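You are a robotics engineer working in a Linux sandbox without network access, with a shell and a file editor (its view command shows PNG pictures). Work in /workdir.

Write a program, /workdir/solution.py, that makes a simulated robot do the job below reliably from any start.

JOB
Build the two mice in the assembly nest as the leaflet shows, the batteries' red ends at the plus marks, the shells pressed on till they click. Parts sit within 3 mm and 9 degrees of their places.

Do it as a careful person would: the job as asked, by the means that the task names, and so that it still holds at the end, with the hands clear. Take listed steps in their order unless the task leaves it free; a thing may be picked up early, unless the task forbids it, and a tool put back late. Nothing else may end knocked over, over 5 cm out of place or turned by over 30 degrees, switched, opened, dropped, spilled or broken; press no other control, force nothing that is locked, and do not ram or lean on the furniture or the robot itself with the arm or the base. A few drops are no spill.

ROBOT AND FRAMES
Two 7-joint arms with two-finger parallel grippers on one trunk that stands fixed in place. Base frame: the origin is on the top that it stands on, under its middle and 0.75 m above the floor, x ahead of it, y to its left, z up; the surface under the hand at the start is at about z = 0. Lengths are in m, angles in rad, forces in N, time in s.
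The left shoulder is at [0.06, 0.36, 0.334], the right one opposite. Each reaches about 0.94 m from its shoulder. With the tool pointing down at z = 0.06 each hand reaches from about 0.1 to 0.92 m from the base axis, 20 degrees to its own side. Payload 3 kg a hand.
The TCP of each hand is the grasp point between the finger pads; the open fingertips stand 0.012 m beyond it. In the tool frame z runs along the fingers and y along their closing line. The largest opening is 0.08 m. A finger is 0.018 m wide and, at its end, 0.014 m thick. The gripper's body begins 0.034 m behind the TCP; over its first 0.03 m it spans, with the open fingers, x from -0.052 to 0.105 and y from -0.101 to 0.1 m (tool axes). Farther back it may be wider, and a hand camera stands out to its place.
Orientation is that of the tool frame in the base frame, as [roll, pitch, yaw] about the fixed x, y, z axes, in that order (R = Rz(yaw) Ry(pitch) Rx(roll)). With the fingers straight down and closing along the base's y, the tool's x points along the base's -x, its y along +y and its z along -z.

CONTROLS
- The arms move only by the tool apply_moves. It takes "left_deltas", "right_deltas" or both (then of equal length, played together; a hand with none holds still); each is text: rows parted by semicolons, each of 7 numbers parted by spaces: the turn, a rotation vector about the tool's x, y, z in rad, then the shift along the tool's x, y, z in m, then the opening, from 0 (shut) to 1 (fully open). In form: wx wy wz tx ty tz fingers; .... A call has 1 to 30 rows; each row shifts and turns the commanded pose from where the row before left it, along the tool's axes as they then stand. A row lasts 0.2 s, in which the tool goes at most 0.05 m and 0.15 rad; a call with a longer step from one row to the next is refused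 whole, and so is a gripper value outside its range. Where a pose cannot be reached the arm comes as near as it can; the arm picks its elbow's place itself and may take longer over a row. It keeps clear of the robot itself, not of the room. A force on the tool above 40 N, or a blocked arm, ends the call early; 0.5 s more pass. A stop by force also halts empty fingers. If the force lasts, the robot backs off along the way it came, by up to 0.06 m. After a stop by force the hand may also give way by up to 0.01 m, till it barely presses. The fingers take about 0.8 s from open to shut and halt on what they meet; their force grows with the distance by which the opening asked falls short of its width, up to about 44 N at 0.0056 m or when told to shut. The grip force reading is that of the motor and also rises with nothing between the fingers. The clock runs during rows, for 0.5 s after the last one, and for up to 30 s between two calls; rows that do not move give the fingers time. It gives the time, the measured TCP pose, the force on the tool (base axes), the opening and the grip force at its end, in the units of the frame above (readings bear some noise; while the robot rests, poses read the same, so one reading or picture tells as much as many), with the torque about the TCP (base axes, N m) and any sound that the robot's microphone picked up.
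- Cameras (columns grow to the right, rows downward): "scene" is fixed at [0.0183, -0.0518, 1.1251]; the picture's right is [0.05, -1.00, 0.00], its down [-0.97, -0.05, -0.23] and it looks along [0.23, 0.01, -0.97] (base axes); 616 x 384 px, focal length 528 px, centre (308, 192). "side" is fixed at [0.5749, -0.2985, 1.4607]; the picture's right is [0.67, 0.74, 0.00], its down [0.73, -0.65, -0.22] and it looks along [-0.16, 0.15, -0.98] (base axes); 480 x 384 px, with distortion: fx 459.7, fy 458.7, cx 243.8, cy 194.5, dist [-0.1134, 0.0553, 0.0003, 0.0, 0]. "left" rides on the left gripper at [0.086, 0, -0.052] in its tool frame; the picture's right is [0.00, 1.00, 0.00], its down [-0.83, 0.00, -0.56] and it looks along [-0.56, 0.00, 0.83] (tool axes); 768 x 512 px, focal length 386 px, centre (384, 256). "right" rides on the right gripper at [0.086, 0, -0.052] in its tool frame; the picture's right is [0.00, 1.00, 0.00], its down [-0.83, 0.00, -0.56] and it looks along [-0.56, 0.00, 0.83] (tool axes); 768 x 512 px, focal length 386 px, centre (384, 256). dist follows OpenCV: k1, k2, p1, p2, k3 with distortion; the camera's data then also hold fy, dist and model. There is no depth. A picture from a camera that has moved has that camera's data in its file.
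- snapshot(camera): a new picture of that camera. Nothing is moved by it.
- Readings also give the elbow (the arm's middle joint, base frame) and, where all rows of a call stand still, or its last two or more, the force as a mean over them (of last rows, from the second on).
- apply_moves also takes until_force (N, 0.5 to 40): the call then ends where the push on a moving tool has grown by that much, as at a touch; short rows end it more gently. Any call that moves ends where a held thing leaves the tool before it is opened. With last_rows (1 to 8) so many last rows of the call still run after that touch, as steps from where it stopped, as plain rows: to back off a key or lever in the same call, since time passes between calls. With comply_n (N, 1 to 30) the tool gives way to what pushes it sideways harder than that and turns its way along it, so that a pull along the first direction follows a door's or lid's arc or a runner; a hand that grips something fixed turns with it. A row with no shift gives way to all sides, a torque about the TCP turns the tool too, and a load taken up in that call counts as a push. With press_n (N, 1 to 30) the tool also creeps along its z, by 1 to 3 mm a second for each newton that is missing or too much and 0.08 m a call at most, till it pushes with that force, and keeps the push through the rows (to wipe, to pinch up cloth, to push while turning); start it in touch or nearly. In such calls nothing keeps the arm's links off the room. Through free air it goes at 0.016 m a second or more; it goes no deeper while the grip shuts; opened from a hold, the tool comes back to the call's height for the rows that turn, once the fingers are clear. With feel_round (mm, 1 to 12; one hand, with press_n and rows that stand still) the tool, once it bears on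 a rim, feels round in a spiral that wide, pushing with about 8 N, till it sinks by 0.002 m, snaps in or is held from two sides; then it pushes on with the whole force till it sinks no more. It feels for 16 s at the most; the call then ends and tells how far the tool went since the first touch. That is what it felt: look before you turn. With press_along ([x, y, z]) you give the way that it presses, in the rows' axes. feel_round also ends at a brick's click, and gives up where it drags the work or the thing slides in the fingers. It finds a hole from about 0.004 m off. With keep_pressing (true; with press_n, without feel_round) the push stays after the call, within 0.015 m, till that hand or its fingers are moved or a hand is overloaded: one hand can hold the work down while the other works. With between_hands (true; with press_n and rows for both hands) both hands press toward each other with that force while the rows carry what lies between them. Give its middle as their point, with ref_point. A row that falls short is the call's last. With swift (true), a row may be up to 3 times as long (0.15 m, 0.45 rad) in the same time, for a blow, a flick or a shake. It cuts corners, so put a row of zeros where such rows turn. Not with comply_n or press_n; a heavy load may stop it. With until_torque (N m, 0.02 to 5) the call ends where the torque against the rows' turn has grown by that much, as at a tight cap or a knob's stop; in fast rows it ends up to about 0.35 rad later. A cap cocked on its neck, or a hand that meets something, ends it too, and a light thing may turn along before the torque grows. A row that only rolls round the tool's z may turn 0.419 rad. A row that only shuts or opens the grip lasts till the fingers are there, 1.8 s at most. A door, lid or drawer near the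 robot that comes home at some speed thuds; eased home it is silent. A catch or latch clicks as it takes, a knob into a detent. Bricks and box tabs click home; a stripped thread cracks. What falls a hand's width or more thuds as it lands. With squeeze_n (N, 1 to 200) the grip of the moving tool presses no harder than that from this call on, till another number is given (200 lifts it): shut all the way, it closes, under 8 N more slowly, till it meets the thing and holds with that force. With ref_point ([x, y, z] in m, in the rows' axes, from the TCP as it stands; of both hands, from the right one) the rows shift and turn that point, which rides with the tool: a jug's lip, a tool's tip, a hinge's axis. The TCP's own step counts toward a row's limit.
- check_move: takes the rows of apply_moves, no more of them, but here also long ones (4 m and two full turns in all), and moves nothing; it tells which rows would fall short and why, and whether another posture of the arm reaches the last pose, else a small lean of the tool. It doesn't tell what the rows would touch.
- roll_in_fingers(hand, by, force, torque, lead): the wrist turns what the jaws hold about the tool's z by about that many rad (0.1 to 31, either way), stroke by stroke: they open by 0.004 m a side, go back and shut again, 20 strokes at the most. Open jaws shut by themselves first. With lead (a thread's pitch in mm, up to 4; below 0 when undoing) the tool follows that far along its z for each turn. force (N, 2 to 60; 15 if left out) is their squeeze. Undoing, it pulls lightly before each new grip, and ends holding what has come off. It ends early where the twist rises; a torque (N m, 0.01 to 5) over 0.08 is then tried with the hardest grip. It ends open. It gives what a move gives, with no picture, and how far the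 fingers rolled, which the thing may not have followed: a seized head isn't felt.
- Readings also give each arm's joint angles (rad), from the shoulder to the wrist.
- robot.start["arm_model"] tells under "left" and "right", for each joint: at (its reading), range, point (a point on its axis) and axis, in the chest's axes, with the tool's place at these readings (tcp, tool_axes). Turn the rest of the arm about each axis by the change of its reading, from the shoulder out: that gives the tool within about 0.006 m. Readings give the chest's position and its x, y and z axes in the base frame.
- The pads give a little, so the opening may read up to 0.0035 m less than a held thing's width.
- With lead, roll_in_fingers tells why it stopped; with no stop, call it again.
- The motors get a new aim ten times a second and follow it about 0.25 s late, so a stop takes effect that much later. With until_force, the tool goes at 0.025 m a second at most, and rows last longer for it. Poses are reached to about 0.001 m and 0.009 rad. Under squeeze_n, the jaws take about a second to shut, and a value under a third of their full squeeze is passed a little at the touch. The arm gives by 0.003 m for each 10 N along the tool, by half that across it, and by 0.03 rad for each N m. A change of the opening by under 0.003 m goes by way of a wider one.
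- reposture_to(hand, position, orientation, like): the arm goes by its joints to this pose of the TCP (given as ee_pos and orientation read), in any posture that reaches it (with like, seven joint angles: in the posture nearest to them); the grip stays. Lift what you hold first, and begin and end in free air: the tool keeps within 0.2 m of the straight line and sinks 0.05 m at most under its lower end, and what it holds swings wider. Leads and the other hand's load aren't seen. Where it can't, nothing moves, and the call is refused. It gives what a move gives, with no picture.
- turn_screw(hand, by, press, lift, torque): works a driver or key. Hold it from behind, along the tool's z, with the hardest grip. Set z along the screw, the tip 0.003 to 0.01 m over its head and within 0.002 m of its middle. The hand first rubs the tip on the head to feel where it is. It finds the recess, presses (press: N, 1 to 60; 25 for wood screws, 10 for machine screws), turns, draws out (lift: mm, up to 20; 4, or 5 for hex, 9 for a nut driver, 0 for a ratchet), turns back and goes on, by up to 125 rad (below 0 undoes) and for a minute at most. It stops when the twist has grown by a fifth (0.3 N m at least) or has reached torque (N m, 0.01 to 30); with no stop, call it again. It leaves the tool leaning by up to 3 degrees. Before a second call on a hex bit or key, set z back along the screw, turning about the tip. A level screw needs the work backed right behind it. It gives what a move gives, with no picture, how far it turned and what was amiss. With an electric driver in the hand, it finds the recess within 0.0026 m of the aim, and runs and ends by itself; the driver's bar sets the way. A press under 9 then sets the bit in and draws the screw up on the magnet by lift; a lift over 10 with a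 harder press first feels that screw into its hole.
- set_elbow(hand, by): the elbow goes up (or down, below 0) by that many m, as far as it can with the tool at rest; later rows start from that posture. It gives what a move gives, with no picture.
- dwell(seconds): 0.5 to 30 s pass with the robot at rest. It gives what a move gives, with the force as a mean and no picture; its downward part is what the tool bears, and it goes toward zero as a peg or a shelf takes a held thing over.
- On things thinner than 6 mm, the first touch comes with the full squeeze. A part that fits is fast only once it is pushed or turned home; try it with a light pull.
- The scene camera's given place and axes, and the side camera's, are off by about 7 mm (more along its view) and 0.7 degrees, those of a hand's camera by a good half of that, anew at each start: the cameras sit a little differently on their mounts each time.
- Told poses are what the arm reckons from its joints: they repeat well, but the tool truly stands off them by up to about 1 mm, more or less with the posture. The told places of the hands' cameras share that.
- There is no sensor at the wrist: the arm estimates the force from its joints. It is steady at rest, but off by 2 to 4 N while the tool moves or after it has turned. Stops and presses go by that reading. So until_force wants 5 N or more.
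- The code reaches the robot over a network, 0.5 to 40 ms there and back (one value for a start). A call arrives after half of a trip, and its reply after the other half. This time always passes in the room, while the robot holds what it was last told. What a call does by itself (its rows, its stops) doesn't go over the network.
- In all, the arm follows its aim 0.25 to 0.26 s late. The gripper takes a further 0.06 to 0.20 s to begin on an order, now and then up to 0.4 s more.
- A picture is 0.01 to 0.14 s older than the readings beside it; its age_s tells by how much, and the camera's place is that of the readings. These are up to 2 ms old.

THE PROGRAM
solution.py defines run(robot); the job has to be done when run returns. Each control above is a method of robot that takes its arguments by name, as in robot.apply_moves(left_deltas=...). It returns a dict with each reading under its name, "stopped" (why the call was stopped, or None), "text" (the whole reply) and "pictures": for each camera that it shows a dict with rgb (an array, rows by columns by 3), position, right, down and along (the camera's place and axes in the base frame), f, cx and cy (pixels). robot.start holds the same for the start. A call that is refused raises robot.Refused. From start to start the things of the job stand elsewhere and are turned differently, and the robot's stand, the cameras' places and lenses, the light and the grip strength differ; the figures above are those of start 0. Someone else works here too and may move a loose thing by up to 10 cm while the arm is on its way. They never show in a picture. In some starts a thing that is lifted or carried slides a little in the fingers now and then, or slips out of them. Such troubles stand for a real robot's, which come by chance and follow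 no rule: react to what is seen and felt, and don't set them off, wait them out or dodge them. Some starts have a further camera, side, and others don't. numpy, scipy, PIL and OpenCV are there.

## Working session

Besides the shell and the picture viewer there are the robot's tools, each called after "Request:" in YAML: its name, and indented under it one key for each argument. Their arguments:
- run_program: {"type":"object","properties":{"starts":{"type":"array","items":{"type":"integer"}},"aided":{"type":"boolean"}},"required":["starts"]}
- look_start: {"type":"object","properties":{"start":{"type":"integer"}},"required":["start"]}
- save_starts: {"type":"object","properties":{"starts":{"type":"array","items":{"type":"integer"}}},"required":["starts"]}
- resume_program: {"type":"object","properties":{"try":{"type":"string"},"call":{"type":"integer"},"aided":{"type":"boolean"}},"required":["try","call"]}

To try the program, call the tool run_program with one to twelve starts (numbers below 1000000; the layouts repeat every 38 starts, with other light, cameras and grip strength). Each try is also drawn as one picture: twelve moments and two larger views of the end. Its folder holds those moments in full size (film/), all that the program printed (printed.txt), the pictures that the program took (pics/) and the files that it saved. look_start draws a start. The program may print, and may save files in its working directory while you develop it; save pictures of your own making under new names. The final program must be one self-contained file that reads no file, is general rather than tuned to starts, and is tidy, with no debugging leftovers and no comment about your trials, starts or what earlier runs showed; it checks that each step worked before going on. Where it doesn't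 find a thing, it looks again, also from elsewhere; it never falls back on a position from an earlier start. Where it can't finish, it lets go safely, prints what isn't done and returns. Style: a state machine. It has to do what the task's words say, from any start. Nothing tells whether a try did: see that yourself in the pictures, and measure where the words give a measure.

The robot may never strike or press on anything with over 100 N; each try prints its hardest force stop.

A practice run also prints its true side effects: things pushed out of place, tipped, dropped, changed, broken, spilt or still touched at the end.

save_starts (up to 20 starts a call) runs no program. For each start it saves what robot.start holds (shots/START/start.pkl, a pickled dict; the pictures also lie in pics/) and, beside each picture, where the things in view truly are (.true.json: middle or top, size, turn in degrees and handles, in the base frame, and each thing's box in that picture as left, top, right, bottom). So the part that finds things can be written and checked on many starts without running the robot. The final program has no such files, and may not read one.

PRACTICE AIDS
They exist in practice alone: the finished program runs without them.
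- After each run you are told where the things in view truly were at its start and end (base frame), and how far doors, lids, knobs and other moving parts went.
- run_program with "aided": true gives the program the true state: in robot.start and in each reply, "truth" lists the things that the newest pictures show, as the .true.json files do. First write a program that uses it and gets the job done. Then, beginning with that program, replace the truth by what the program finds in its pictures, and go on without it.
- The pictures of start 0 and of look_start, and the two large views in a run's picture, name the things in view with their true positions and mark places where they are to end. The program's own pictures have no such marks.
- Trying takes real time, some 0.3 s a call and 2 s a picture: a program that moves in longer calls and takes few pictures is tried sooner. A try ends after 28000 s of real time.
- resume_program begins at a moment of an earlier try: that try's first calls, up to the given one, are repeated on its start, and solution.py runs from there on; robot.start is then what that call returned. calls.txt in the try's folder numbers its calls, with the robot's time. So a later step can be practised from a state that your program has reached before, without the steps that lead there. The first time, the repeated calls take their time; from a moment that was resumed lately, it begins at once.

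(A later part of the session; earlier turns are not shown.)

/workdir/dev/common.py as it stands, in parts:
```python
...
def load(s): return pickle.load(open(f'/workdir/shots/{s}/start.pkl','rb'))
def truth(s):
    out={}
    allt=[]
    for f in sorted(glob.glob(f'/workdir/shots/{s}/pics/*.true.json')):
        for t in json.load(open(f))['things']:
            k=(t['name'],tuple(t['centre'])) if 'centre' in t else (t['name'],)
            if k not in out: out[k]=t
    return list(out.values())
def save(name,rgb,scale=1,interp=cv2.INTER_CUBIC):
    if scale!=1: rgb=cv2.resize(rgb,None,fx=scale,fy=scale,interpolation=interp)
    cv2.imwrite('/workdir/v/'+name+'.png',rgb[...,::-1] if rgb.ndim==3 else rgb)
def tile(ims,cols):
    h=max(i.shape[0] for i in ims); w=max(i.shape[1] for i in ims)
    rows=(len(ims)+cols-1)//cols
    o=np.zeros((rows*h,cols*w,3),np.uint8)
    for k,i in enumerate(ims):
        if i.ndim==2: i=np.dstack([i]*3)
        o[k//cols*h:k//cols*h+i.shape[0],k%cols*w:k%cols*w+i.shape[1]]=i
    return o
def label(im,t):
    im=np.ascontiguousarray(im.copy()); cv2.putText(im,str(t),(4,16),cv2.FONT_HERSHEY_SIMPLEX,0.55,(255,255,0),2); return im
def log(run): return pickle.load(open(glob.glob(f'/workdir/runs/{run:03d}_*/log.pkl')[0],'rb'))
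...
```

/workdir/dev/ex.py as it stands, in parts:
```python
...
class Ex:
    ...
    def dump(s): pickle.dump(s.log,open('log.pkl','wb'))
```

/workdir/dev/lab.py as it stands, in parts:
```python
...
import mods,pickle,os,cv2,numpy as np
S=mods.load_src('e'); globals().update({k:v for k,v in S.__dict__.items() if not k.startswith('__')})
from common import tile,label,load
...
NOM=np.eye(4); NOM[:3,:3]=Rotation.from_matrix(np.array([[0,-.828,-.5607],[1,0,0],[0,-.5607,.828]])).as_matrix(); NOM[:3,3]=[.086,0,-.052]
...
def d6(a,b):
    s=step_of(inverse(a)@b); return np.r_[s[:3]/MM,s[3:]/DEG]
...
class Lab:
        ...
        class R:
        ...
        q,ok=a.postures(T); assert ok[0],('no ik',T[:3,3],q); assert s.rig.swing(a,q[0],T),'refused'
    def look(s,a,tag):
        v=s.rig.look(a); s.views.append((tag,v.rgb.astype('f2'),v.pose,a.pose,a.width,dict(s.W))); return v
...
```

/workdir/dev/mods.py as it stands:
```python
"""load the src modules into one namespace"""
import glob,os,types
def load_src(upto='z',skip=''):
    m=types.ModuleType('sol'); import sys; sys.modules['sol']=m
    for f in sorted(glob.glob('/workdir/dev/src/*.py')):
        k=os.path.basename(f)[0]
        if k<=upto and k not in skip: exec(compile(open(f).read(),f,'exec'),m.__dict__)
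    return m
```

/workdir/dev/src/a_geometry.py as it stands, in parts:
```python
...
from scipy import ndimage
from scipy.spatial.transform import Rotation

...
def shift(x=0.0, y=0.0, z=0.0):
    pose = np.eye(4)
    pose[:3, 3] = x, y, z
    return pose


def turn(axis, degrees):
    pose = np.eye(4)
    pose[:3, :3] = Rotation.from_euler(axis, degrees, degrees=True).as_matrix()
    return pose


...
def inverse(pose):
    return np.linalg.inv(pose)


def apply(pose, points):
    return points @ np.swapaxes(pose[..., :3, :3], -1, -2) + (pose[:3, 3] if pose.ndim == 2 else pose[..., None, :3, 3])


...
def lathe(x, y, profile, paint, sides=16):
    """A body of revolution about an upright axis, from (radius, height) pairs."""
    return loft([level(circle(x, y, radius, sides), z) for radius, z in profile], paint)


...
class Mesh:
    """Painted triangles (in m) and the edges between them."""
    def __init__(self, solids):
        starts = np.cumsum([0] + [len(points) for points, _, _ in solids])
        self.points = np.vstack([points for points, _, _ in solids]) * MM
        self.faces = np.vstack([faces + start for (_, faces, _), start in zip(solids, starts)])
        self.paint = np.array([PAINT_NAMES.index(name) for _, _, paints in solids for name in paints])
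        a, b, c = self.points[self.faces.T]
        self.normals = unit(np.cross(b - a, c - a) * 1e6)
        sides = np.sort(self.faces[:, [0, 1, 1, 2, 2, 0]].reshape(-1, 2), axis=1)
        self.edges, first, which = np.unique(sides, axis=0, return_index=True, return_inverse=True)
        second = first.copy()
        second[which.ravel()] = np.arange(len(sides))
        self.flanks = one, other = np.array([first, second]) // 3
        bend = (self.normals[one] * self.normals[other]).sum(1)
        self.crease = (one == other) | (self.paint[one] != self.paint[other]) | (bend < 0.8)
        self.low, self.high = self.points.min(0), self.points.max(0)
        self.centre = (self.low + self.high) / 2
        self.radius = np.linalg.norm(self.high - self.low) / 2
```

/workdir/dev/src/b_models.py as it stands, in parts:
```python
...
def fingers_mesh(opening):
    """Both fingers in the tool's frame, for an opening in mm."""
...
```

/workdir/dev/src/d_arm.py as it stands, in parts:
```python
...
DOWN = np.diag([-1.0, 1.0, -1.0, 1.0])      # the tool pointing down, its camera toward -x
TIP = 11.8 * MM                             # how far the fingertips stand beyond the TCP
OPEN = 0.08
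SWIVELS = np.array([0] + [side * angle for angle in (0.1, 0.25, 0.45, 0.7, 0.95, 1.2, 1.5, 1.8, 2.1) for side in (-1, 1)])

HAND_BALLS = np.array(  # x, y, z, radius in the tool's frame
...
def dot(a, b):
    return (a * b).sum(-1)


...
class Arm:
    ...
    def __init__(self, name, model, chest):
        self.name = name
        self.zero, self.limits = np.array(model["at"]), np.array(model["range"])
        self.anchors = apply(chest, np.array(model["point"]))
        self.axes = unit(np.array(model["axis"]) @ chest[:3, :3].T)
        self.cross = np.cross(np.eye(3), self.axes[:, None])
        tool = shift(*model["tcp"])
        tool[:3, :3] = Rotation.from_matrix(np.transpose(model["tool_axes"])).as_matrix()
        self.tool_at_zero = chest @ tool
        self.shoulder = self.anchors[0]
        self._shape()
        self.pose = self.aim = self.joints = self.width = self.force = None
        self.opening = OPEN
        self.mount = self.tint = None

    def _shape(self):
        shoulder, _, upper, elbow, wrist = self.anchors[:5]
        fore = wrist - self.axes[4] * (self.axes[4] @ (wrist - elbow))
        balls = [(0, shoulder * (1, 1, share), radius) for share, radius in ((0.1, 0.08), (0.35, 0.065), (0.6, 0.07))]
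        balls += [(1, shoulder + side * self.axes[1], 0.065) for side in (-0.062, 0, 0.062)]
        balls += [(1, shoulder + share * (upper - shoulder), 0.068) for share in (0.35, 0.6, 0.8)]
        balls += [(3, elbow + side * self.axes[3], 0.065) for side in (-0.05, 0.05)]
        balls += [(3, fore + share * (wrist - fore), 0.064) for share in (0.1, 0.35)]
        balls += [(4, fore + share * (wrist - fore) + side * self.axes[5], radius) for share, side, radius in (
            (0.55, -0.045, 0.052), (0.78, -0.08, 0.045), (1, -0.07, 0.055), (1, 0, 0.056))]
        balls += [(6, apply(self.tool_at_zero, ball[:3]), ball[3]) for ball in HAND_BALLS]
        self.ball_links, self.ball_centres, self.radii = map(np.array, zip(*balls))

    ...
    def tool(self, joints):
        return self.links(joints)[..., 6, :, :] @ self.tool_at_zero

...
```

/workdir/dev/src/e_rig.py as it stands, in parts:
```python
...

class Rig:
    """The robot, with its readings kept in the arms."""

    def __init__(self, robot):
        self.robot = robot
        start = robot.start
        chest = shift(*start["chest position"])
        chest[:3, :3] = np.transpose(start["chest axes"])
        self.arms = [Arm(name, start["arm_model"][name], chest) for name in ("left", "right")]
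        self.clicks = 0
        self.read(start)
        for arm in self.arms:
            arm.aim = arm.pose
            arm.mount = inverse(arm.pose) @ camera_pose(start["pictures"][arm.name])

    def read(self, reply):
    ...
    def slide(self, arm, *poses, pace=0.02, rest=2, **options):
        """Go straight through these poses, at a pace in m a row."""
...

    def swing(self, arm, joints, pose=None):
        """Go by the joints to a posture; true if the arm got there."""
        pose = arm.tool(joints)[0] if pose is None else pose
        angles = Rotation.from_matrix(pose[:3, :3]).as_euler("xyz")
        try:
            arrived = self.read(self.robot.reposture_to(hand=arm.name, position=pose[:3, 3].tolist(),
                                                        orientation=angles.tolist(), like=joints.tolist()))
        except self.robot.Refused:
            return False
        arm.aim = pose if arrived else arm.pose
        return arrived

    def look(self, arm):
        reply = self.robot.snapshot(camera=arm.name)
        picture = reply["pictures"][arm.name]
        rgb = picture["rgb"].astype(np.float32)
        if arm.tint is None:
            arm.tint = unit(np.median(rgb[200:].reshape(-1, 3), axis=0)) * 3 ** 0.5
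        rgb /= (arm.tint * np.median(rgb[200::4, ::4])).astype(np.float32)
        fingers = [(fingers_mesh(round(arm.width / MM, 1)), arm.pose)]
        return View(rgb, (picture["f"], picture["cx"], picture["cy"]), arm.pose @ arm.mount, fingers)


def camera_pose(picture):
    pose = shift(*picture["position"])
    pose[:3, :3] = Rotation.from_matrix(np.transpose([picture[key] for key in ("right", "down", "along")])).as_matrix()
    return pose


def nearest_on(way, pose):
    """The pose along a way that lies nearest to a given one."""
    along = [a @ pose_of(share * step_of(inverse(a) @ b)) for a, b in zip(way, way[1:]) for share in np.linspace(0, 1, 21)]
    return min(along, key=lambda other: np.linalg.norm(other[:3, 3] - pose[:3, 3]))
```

```bash
cd /workdir/dev; python - <<'E'
import re
p='src/d_arm.py'; s=open(p).read()
s=s.replace("(0.55, -0.045, 0.052), (0.78, -0.08, 0.045), (1, -0.07, 0.055)","(0.55, 0.045, 0.052), (0.78, 0.08, 0.045), (1, 0.07, 0.055)")
s=s.replace("1.5, 1.8, 2.1) for side","1.5, 1.8, 2.1, 2.4) for side")
open(p,'w').write(s)
p='src/a_geometry.py'; s=open(p).read()
s=s.replace("from scipy.spatial.transform import Rotation","from scipy.spatial import ConvexHull\nfrom scipy.spatial.transform import Rotation")
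s=s.replace('''        self.radius = np.linalg.norm(self.high - self.low) / 2
''','''        self.radius = np.linalg.norm(self.high - self.low) / 2
        self.solids = np.split(self.points, starts[1:-1])

    @functools.cached_property
    def hulls(self):
        """The planes that bound each solid."""
        return [np.unique(ConvexHull(points).equations.round(6), axis=0) for points in self.solids]


@dataclass(eq=False)
class Thing:
    kind: str
    mesh: Mesh
    pose: np.ndarray

    @property
    def centre(self):
        return apply(self.pose, self.mesh.centre)
''')
open(p,'w').write(s)
E
python - <<'E'
import sys; sys.path.insert(0,'/workdir/dev')
from common import *
for s in range(0,38,1):
    st=load(s); 
    L=[(t['centre'][:2],t['yaw']) for t in truth(s) if t['name']=='leaflet']
    print(s,L,[np.round(p['position'],2).tolist() for k,p in st['pictures'].items() if k in('scene','side')])
E
ls ../runs/005_start7 ../runs/013_start0
```

```text
0 [([0.613, -0.057], -92.0)] [[0.02, -0.05, 1.13], [0.57, -0.3, 1.46]]
1 [([0.619, 0.09], -90.0)] [[0.06, 0.84, 0.72], [0.03, 0.06, 1.11]]
2 [([0.619, -0.06], -90.0)] [[-0.1, -0.01, 0.88], [0.15, -0.14, 1.08]]
3 [([0.619, 0.05], -89.0)] [[0.33, 0.76, 0.8], [0.07, 0.01, 1.11]]
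4 [([0.587, 0.155], -91.0)] [[-0.11, -0.21, 0.98], [0.49, 0.26, 1.14]]
5 [([0.619, 0.14], -90.0)] [[0.28, 1.2, 1.05], [-0.01, 0.0, 1.12]]
6 [([0.604, 0.073], -93.0)] [[0.53, -0.6, 0.86], [0.08, -0.06, 1.06]]
7 [([0.616, -0.364], -91.0)] [[-0.15, 0.36, 0.65], [0.53, -0.45, 1.11]]
8 [([0.619, -0.01], -90.0)] [[0.34, 0.69, 0.79], [0.09, -0.09, 1.11]]
9 [([0.608, -0.001], -90.0)] [[0.39, 0.77, 0.8], [-0.14, -0.06, 1.37]]
10 [([0.617, 0.038], -92.0)] [[0.54, 0.78, 0.68], [0.07, -0.11, 1.04]]
11 [([0.612, -0.115], -91.0)] [[0.23, 0.7, 0.73], [-0.04, 0.06, 1.09]]
12 [([0.6, -0.023], -84.0)] [[-0.1, 0.0, 0.88], [0.14, -0.09, 1.14]]
13 [([0.619, -0.06], -90.0)] [[-0.09, -0.0, 0.88], [0.2, -0.11, 1.18]]
14 [([0.614, 0.107], -90.0)] [[-0.05, 0.97, 0.75], [0.06, 0.09, 1.19]]
15 [([0.619, -0.01], -90.0)] [[0.44, 0.75, 0.65], [0.02, 0.11, 1.05]]
16 [([0.6, 0.054], -84.0)] [[0.16, 0.75, 0.87], [-0.01, -0.07, 1.13]]
17 [([0.605, -0.026], -89.0)] [[0.31, 0.68, 0.77], [-0.08, 0.02, 1.06]]
18 [([0.592, 0.019], -89.0)] [[-0.09, 0.01, 0.89], [0.11, -0.12, 1.14]]
19 [([0.619, 0.04], -90.0)] [[0.5, 0.78, 1.26], [0.07, 0.91, 0.55]]
20 [([0.595, -0.222], -91.0)] [[-0.18, 0.16, 0.93], [0.45, -0.43, 1.15]]
21 [([0.619, 0.09], -90.0)] [[0.21, 0.94, 0.72], [-0.07, 0.0, 1.12]]
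22 [([0.542, 0.16], -89.0)] [[0.35, 0.78, 0.77], [-0.04, -0.07, 1.1]]
23 [([0.619, 0.04], -90.0)] [[0.07, 0.77, 0.86], [0.11, -0.0, 1.18]]
24 [([0.56, 0.083], -89.0)] [[0.26, 0.71, 0.92], [0.0, -0.19, 1.11]]
25 [([0.591, -0.031], -91.0)] [[0.27, 0.77, 0.72], [-0.07, 0.05, 1.02]]
26 [([0.614, 0.032], -90.0)] [[0.42, 0.81, 0.78], [-0.06, 0.02, 1.11]]
27 [([0.586, 0.032], -91.0)] [[0.26, 0.81, 0.78], [-0.03, -0.08, 1.08]]
28 [([0.619, -0.26], -90.0)] [[-0.34, 0.38, 1.12], [0.4, -0.41, 1.48]]
29 [([0.614, -0.1], -91.0)] [[0.07, 0.77, 0.67], [0.03, 0.02, 1.14]]
30 [([0.552, -0.006], -88.0)] [[0.42, 0.51, 0.96], [-0.12, 0.1, 1.07]]
31 [([0.612, -0.079], -92.0)] [[0.38, -0.61, 0.94], [-0.0, -0.12, 1.09]]
32 [([0.602, -0.024], -95.0)] [[-0.1, -0.01, 0.88], [0.38, -0.04, 1.54]]
33 [([0.586, 0.136], -86.0)] [[0.23, 1.32, 0.82], [-0.04, 0.03, 1.12]]
34 [([0.609, -0.209], -87.0)] [[0.4, 0.63, 0.74], [-0.04, -0.06, 1.09]]
35 [([0.619, -0.01], -90.0)] [[0.47, 0.86, 0.68], [0.0, -0.03, 1.18]]
36 [([0.613, -0.036], -88.0)] [[-0.09, 0.0, 0.89], [0.44, -0.1, 1.1]]
37 [([0.611, -0.043], -88.0)] [[-0.14, 0.33, 0.9], [0.15, 0.01, 1.46]]
../runs/005_start7:
calls.txt
film
film.png
log.pkl
pics
printed.txt
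solution.py

../runs/013_start0:
calls.txt
film
film.png
pics
printed.txt
solution.py
views.pkl
```

```bash
cd /workdir/dev; git init -q /workdir 2>/dev/null; cat > src/e_space.py <<'E'
# ---------------------------------------------------------------- free space and ways through it

BENCH_DEPTH = 0.715     # the wall stands this far ahead
HEADROOM = 0.06         # all that lies on the bench, and the finished mice, stay below this
MARGIN = 0.025          # the room that a travelling arm keeps, where it can

SLAB = Mesh(box(0, 0, 4000, 4000, -2000, 0, "table"))
POST = Mesh(lathe(0, 0, [(52, 0), (52, 75)], "black", 12) + box(-25, 0, 200, 62, 70, 108, "black")
            + lathe(0, 0, [(26, 100), (26, 1200)], "black", 8))
PLINTH = Mesh(box(-40, 0, 225, 190, 0, 22, "white") + box(-40, 0, 190, 160, 0, 110, "white"))


def clearance(points, radii, things):
    """The least distance of each set of balls from the things, if it is under the margin."""
    room = np.full(points.shape[:-1], np.inf)
    for thing in things:
        local = apply(inverse(thing.pose), points)
        near = np.maximum(thing.mesh.low - local, local - thing.mesh.high).max(-1) - radii < MARGIN
        if near.any():
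            spots = local[near]
            outside = np.min([(spots @ planes[:, :3].T + planes[:, 3]).max(-1) for planes in thing.mesh.hulls], axis=0)
            room[near] = np.minimum(room[near], outside)
    return np.minimum((room - radii).min(-1), MARGIN)


def ball_gap(centres, radii, other_centres, other_radii):
    squares = (dot(centres, centres)[..., None] + dot(other_centres, other_centres)[..., None, :]
               - 2 * centres @ np.swapaxes(other_centres, -1, -2))
    return (np.sqrt(np.abs(squares)) - radii[:, None] - other_radii).min((-1, -2))


def corners(mesh):
    return np.array(list(itertools.product(*zip(mesh.low, mesh.high))))


class Space:
    """The walls, the post and whatever else stands tall, and ways for an arm between them."""

    def __init__(self, arms):
        self.arms = arms
        self.side_wall = Thing("wall", SLAB, shift(y=-0.6) @ turn("x", -90))
        self.fixed = [Thing("wall", SLAB, shift(x=BENCH_DEPTH) @ turn("y", -90)), self.side_wall, Thing("post", POST, shift())]
        self.fixed += [Thing("plinth", PLINTH, shift(*arm.shoulder[:2])) for arm in arms]
        self.tall = [Thing("unseen", Mesh(box(600, 0, 300, 3000, 0, 270, "paper")), shift())]
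        self.random = np.random.default_rng(1)

    def body_room(self, arm, joints, things=()):
        """The room round an arm's links and hand."""
        other = self.arms[arm is self.arms[0]]
        balls, radii, links = arm.balls(joints).astype(np.float32), arm.radii.astype(np.float32), arm.ball_links
        outer, far, root = links > 1, links > 3, links <= 1
        return np.minimum.reduce([
            clearance(balls[..., outer, :], radii[outer], self.fixed + self.tall + list(things)),
            ball_gap(balls, radii, other.balls(other.joints).astype(np.float32), other.radii.astype(np.float32)) - 0.02,
            ball_gap(balls[..., far, :], radii[far], balls[..., root, :], radii[root])])

    def travel_room(self, arm, joints):
        """The room round an arm, its fingers and its load, which all keep above the things on the bench."""
        points = corners(fingers_mesh(round(arm.width / MM)))
        if arm.load:
            points = np.vstack([points, apply(arm.grip, corners(arm.load.mesh))])
        points = apply(arm.tool(joints), points)
        floor = [Thing("floor", SLAB, shift(z=HEADROOM - 0.01))]
        return np.minimum(self.body_room(arm, joints, floor), clearance(points, 0.01, self.fixed + self.tall + floor))

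    def route(self, arm, goal):
        """The corners of a clear way in joint space to the goal, or None."""
        straight = np.linspace(arm.joints, goal, 4)
        blend = np.maximum(1 - np.abs(np.linspace(0, 3, 55)[:, None] - np.arange(4)), 0)
        ways, spread = straight[None], np.full((4, 7), 0.3) * np.array([0, 1, 1, 0])[:, None]
        for attempt in range(16):
            path = blend @ ways
            room = self.travel_room(arm, path)
            gone = np.cumsum(np.linalg.norm(np.diff(path, axis=1, prepend=path[:, :1]) * JOINT_WEIGHTS, axis=-1), axis=1)
            wanted = np.minimum(room[:, :1] + 0.03 * gone, room[:, -1:] + 0.03 * (gone[:, -1:] - gone))
            short = np.maximum(np.minimum(wanted, 0.7 * MARGIN) - 0.003 - room, 0).sum(1)
            order = np.argsort(gone[:, -1] + 30 * short + (short > 0))
            if short[order[0]] == 0:
                return ways[order[0], 1:] if attempt else straight[-1:]
            trials = ways[order[:5]].mean(0) + spread * (0.4, 1, 2)[attempt % 3] * self.random.normal(size=(40, 4, 7))
            trials[:, 1:3] = np.clip(trials[:, 1:3], arm.limits[:, 0] + 0.1, arm.limits[:, 1] - 0.1)
            ways = np.concatenate([ways[order[:3]], trials])
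        return None
E
git mv -k src/e_rig.py src/f_rig.py 2>/dev/null; [ -f src/e_rig.py ] && mv src/e_rig.py src/f_rig.py
python - <<'E'
p='src/d_arm.py'; s=open(p).read()
s=s.replace("OPEN = 0.08\n","OPEN = 0.08\nJOINT_WEIGHTS = np.array([1, 1, 1, 1, 0.7, 0.7, 0.4])\n")
s=s.replace("        self.mount = self.tint = None\n","        self.mount = self.tint = None\n        self.load = self.grip = None        # the thing held, and its pose in the tool's frame\n")
open(p,'w').write(s)
p='src/f_rig.py'; s=open(p).read()
a=s.index("    def swing("); b=s.index("    def look(")
s=s[:a]+'''    def swing(self, arm, joints, pose=None):
        """Go by the joints to a posture, along a clear way and in hops too short to stray from it."""
        way = self.space.route(arm, joints)
        if way is None:
            raise Setback(f"the {arm.name} arm has no clear way")
        hops = []
        for here, corner in zip([arm.joints, *way], way):
            count = int(np.abs((corner - here) * JOINT_WEIGHTS).max() / 0.7) + 1
            hops += list(np.linspace(here, corner, count + 1)[1:])
        for hop in hops:
            aim = pose if pose is not None and hop is hops[-1] else arm.tool(hop)
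            angles = Rotation.from_matrix(aim[:3, :3]).as_euler("xyz")
            try:
                arrived = self.read(self.robot.reposture_to(hand=arm.name, position=aim[:3, 3].tolist(),
                                                            orientation=angles.tolist(), like=hop.tolist()))
            except self.robot.Refused as refusal:
                raise Setback(f"the {arm.name} arm refused: {refusal}") from None
            arm.aim = aim if arrived else arm.pose
            if not arrived:
                raise Setback(f"the {arm.name} arm was stopped: {self.last['stopped']}")

    def postures(self, arm, poses):
        """The cost, joint angles and pose of the free postures that reach any of the poses, best first."""
        joints, strain = arm.postures(np.array(poses))
        which, kind = np.nonzero(np.isfinite(strain))
        joints = joints[which, kind]
        room = self.space.travel_room(arm, joints)
        cost = strain[which, kind] + 40 * (MARGIN - room) + 0.15 * np.abs(joints - arm.joints) @ JOINT_WEIGHTS
        return [(cost[k], joints[k], poses[which[k]]) for k in np.argsort(cost) if room[k] > 0.003]

    def go(self, arm, poses):
        """Go to the handiest of these poses."""
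        options = self.postures(arm, poses)
        if not options:
            raise Setback(f"the {arm.name} arm can't get there")
        self.swing(arm, *options[0][1:])

'''+s[b:]
s=s.replace("        self.clicks = 0\n","        self.space = Space(self.arms)\n")
s=s.replace("class Rig:",'''class Setback(Exception):
    """Something didn't go as planned."""


class Rig:''')
open(p,'w').write(s)
E
sed -i "s/load_src('e')/load_src('f')/; s/q,ok=a.postures(T); assert ok.*/s.rig.go(a,[T])/" lab.py
cat > t_sv.py <<'E'
from lab import *
import time
class FakeRobot:
    Refused=Exception
    def __init__(s,k): s.start=load(k)
rig=Rig(FakeRobot(0)); L,R=rig.arms
def camera_at(x,y,z,yaw,tilt=0):
    return shift(x,y,z)@turn('x',tilt)@turn('z',yaw)@turn('x',180)
for a in rig.arms:
    a.joints=rig.postures(a,[shift(.4,a.shoulder[1],.6)@DOWN])[0][1]; print(a.joints)
for a,x,y,z,t in((L,.36,.55,.43,0),(L,.38,.3,.43,0),(L,.33,.08,.43,0),(R,.33,-.13,.43,0),(R,.38,-.34,.43,0),(R,.38,-.38,.43,-25)):
  for yaw in (0,180):
    T=camera_at(x,y,z,yaw,t)@inverse(a.mount); o=rig.postures(a,[T])
    t0=time.time()
    if o: w=rig.space.route(a,o[0][1]); print(a.name,x,y,yaw,T[:3,3],'%.2f'%o[0][0],o[0][1],None if w is None else len(w),'%.2f'%(time.time()-t0))
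    else: print(a.name,x,y,yaw,'none')
E
python t_sv.py
```

```text
[-0.   -0.58  0.    1.94  0.    1.79 -0.  ]
[-0.   -0.58  0.    1.94  0.    1.79 -0.  ]
left 0.36 0.55 0 [0.36 0.51 0.34] 0.99 [-0.88 -0.98  0.67  2.87  0.    0.89 -1.96] 1 0.01
left 0.36 0.55 180 [0.36 0.59 0.34] 0.64 [ 0.35 -0.57 -1.08  2.33  0.    1.46  1.  ] 1 0.00
left 0.38 0.3 0 [0.38 0.26 0.34] 0.67 [-0.41 -0.78  0.88  2.57  0.    1.3  -1.32] 1 0.01
left 0.38 0.3 180 [0.38 0.34 0.34] 0.74 [ 0.59 -0.93 -0.77  2.74  0.    1.13  1.62] 1 0.00
left 0.33 0.08 0 [0.33 0.04 0.34] 0.72 [-0.44 -0.43  1.33  2.13  0.    1.56 -0.8 ] 1 0.00
left 0.33 0.08 180 [0.33 0.12 0.34] 1.30 [ 0.63 -0.78 -0.08  2.86  0.62  0.82  1.75] 1 0.00
right 0.33 -0.13 0 [ 0.33 -0.17  0.34] 1.48 [ 0.45 -0.87 -0.08  2.9   0.6   0.96  1.65] 1 0.01
right 0.33 -0.13 180 [ 0.33 -0.09  0.34] 0.63 [-0.27 -0.5   1.11  2.27  0.    1.52 -0.88] 1 0.01
right 0.38 -0.34 0 [ 0.38 -0.38  0.34] 0.82 [ 0.18 -0.72 -0.51  2.69  0.27  1.24  1.27] 1 0.01
right 0.38 -0.34 180 [ 0.38 -0.3   0.34] 0.69 [-0.45 -0.84  0.84  2.63  0.    1.25 -1.42] 1 0.01
right 0.38 -0.38 0 [ 0.38 -0.46  0.37] 0.36 [-0.1  -0.69 -0.24  2.6   0.    1.26  1.29] 1 0.01
right 0.38 -0.38 180 [ 0.38 -0.38  0.33] 1.17 [-0.64 -0.94  1.03  2.76 -0.29  1.13 -1.34] 1 0.01
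```

```bash
cd /workdir; df -h . | tail -1; mkdir -p survey; cat > solution.py <<'E'
import sys; sys.path.insert(0,'/workdir/dev')
from lab import *
import time
def camera_at(x,y,z,yaw,tilt=0):
    return shift(x,y,z)@turn('x',tilt)@turn('z',yaw)@turn('x',180)
def run(robot):
    n=int(os.getcwd().split('start')[-1]); t0=time.time(); log=[]
    class R_:
        start=robot.start; Refused=robot.Refused
        def __getattr__(_,k):
            f=getattr(robot,k)
            def g(**kw):
                r=f(**kw)
                if k=='snapshot': log.append(r)
                if k=='reposture_to':
                    e=np.abs(np.array(r[kw['hand']+'_joint angles'])-kw['like']).max()
                    if e>.05: print('joint err',e)
                return r
            return g
    rig=Rig(R_()); L,R=rig.arms
    for a in rig.arms:
        rig.slide(a,shift(z=max(0,.38-a.pose[2,3]))@a.aim,pace=.04,rest=0); a.mount=NOM
    try:
        for a,views in((L,((.36,.55,0),(.38,.3,0),(.33,.08,0))),(R,((.33,-.13,0),(.38,-.34,0),(.38,-.39,-28)))):
            for x,y,t in views:
                rig.go(a,[camera_at(x,y,.43,yaw,t)@inverse(a.mount) for yaw in (0,180)]); rig.look(a)
            if a is L: rig.go(a,[shift(.4,a.shoulder[1],.6)@DOWN])
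        if n==0:
            rig.space.tall=[]
            for x,y in((.3,-.42),(.26,-.40),(.22,-.42),(.2,-.46)):
                try: rig.go(R,[shift(x,y,.125)@turn('z',yaw)@turn('y',t)@DOWN for yaw in range(0,360,45) for t in (0,)])
                except Setback as e: print(e); continue
                q=R.joints.copy(); T=R.aim; print('r %.2f'%np.hypot(x-.06,y+.36),q)
                rig.slide(R,shift(z=-.05)@T,pace=.01); print('  dn',R.joints-q,d6(R.aim,R.pose),rig.last['stopped'])
                rig.slide(R,shift(z=-.055)@T,pace=.001,until_force=8); print('  dn',R.joints-q,d6(R.aim,R.pose),rig.last['stopped'])
                rig.slide(R,T); print('  up',R.joints-q,d6(R.aim,R.pose),rig.last['stopped'])
    finally:
        pickle.dump((robot.start,log),open(f'/workdir/survey/{n}.pkl','wb')); print('t',round(time.time()-t0))
E
```

```text
/dev/vda        252G  2.0G   80G   3% /
```

Request:
run_program:
  starts: [0]
  aided: true

```text
start 0: the program ran to its end; ended at 63 s after 43 calls; force stops 0; side effects: none; picture: runs/014_start0/film.png
truly, at the start (base frame, m): white mouse base middle [0.372, 0.159, 0.008], turned -90.0 degrees; circuit board middle [0.494, 0.323, 0.009], turned 12.0 degrees; scroll wheel middle [0.185, 0.135, 0.026], turned -83.0 degrees; red-tipped battery middle [0.59, 0.208, 0.005], turned 135.0 degrees; small receiver middle [0.257, 0.092, 0.009], turned 69.0 degrees; blue mouse base middle [0.151, -0.046, 0.008], turned 172.0 degrees; circuit board middle [0.352, -0.063, 0.017], turned 95.0 degrees; scroll wheel middle [0.202, -0.278, 0.026], turned -93.0 degrees; red-tipped battery middle [0.457, -0.506, 0.005], turned -18.0 degrees; small receiver middle [0.235, -0.154, 0.009], turned -171.0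 degrees; white button shell middle [0.334, 0.269, 0.015], turned 136.0 degrees; white battery cover middle [0.372, 0.398, 0.015], turned -150.0 degrees; blue button shell middle [0.365, -0.253, 0.015], turned -14.0 degrees; blue battery cover middle [0.214, -0.473, 0.015], turned 1.0 degrees; leaflet middle [0.613, -0.057, 0.133], turned -92.0 degrees; guide bridge middle [0.465, 0.54, 0.006], turned -87.0 degrees
truly, at the end (base frame, m): white mouse base middle [0.372, 0.159, 0.008], turned -90.0 degrees; circuit board middle [0.494, 0.323, 0.009], turned 12.0 degrees; scroll wheel middle [0.185, 0.135, 0.026], turned -83.0 degrees; red-tipped battery middle [0.59, 0.208, 0.005], turned 135.0 degrees; small receiver middle [0.257, 0.092, 0.009], turned 69.0 degrees; blue mouse base middle [0.151, -0.046, 0.008], turned 172.0 degrees; circuit board middle [0.352, -0.063, 0.017], turned 95.0 degrees; scroll wheel middle [0.202, -0.278, 0.026], turned -93.0 degrees; red-tipped battery middle [0.457, -0.506, 0.005], turned -18.0 degrees; small receiver middle [0.235, -0.154, 0.009], turned -171.0 degrees; white button shell middle [0.334, 0.269, 0.015], turned 136.0 degrees; white battery cover middle [0.372, 0.398, 0.015], turned -150.0 degrees; blue button shell middle [0.365, -0.253, 0.015], turned -14.0 degrees; blue battery cover middle [0.214, -0.473, 0.015], turned 1.0 degrees; parts holder middle [0.201, -0.278, 0.014], turned -93.0 degrees
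joint err 0.09866641223623418
r 0.25 [-1.59  0.27  1.52  2.71  2.54 -0.49  1.26]
  dn [ 0.5   0.04 -0.45  0.04 -0.27  0.13  0.32] [-0.28  0.42 -0.4   0.09  0.11 -0.19] None
  dn [ 0.55  0.04 -0.49  0.05 -0.3   0.15  0.36] [-0.42  0.   -0.6   0.09  0.11 -0.19] None
  up [ 0.01 -0.02 -0.02 -0.01  0.03  0.01 -0.04] [ 0.07  0.35  0.2   0.09  0.11 -0.19] None
joint err 0.09865872787806307
joint err 0.05403113693637218
joint err 0.07640354599468124
joint err 0.0804256372152139
r 0.20 [-1.62 -0.26  1.21  2.85 -2.56 -0.46 -0.17]
  dn [-0.79  0.05  0.72  0.03  0.24  0.18 -0.31] [ 0.35  0.49 -0.4   0.09 -0.17 -0.08] None
  dn [-0.88  0.04  0.8   0.04  0.3   0.2  -0.39] [ 0.21  0.07  0.    0.09 -0.17 -0.08] None
  up [ 0.01  0.01  0.01 -0.01 -0.04  0.01  0.06] [-0.14 -0.28 -0.3  -0.21 -0.06  0.09] None
the right arm refused: it found no way there; nothing moved
joint err 0.1119884424531945
the right arm refused: it found no way there; nothing moved
t 44
```

```bash
cd /workdir/runs/014_start0; cut -c1-230 calls.txt | tail -22; ls film
```

```text
20 23.3 s snapshot
21 25.3 s reposture_to
22 27.2 s reposture_to
23 29.2 s reposture_to
24 31.3 s apply_moves
25 33.3 s apply_moves
26 34.8 s apply_moves
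27 36.9 s reposture_to
28 38.9 s reposture_to
29 40.6 s reposture_to
30 42.4 s reposture_to
31 44.3 s reposture_to
32 46.2 s reposture_to
33 48.4 s apply_moves
34 50.3 s apply_moves
35 51.8 s apply_moves
36 54.1 s reposture_to
37 56.0 s reposture_to
38 57.8 s reposture_to
39 59.6 s reposture_to
40 61.2 s reposture_to
41 63.1 s reposture_to
00_0s.png
01_6s.png
02_12s.png
03_17s.png
04_23s.png
05_29s.png
06_41s.png
07_46s.png
08_52s.png
09_58s.png
10_63s.png
11_63s.png
```

View /workdir/runs/014_start0/film.png

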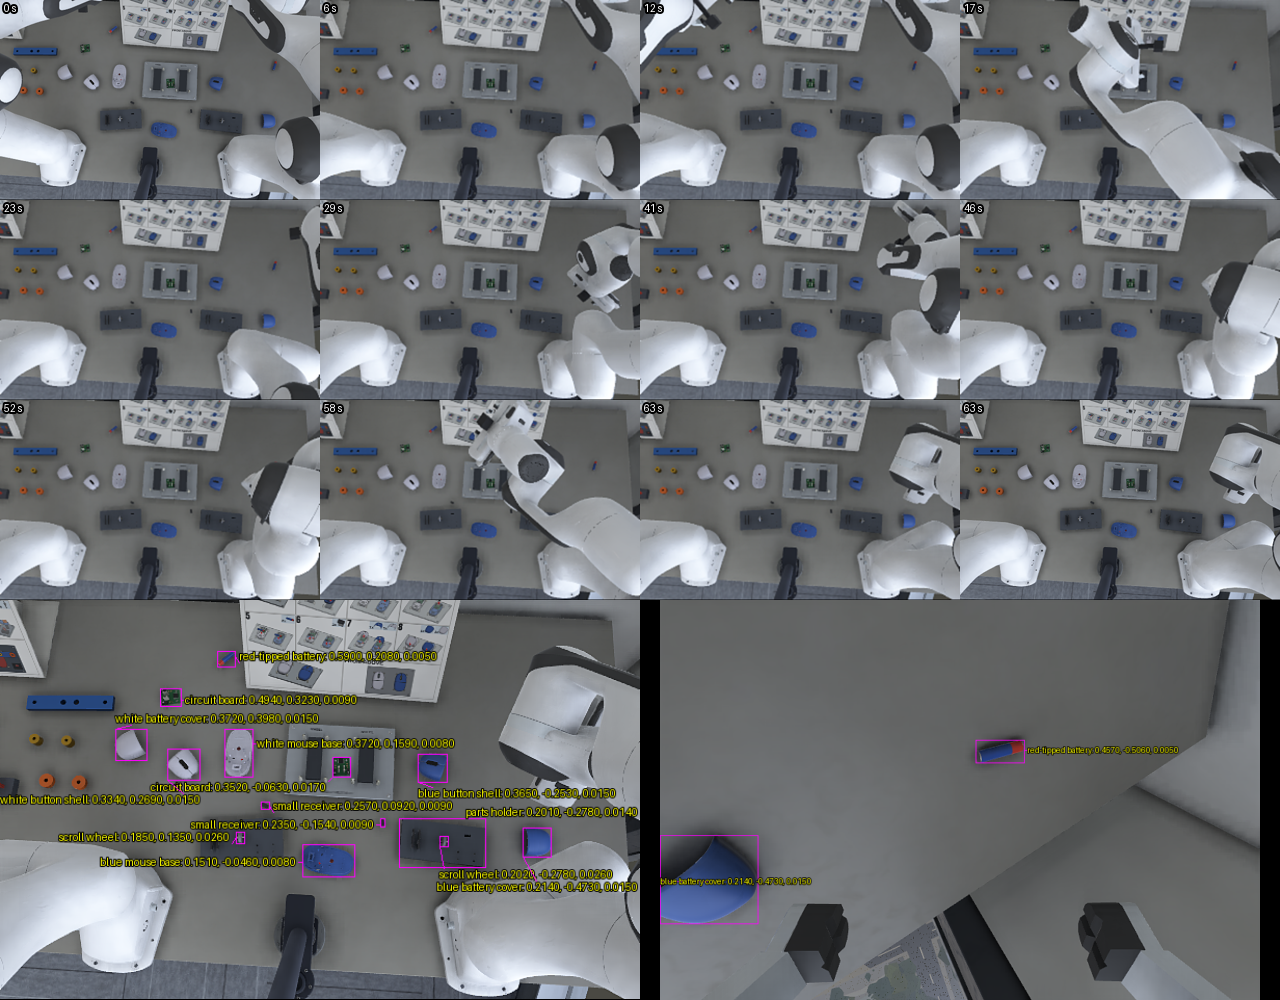

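```bash
cd /workdir/dev; cat >> common.py <<'E'
def survey(n):
    st,log=pickle.load(open(f'/workdir/survey/{n}.pkl','rb')); return st,log
E
python - <<'E'
from common import *
st,log=survey(0)
ims=[]
for r in log:
    (k,p),=r['pictures'].items(); ims.append(label(p['rgb'],k+str(np.round(p['position'],2))))
save('sv',tile(ims,2),1)
print(log[0]['truth'][0] if isinstance(log[0]['truth'],list) else str(log[0]['truth'])[:400])
E
```

```text
{'name': 'white mouse base', 'centre': [0.372, 0.159, 0.008], 'size': [0.057, 0.106, 0.016], 'yaw': -90.0, 'tilt': 0, 'foot_top_z': [0.0, 0.017]}
```

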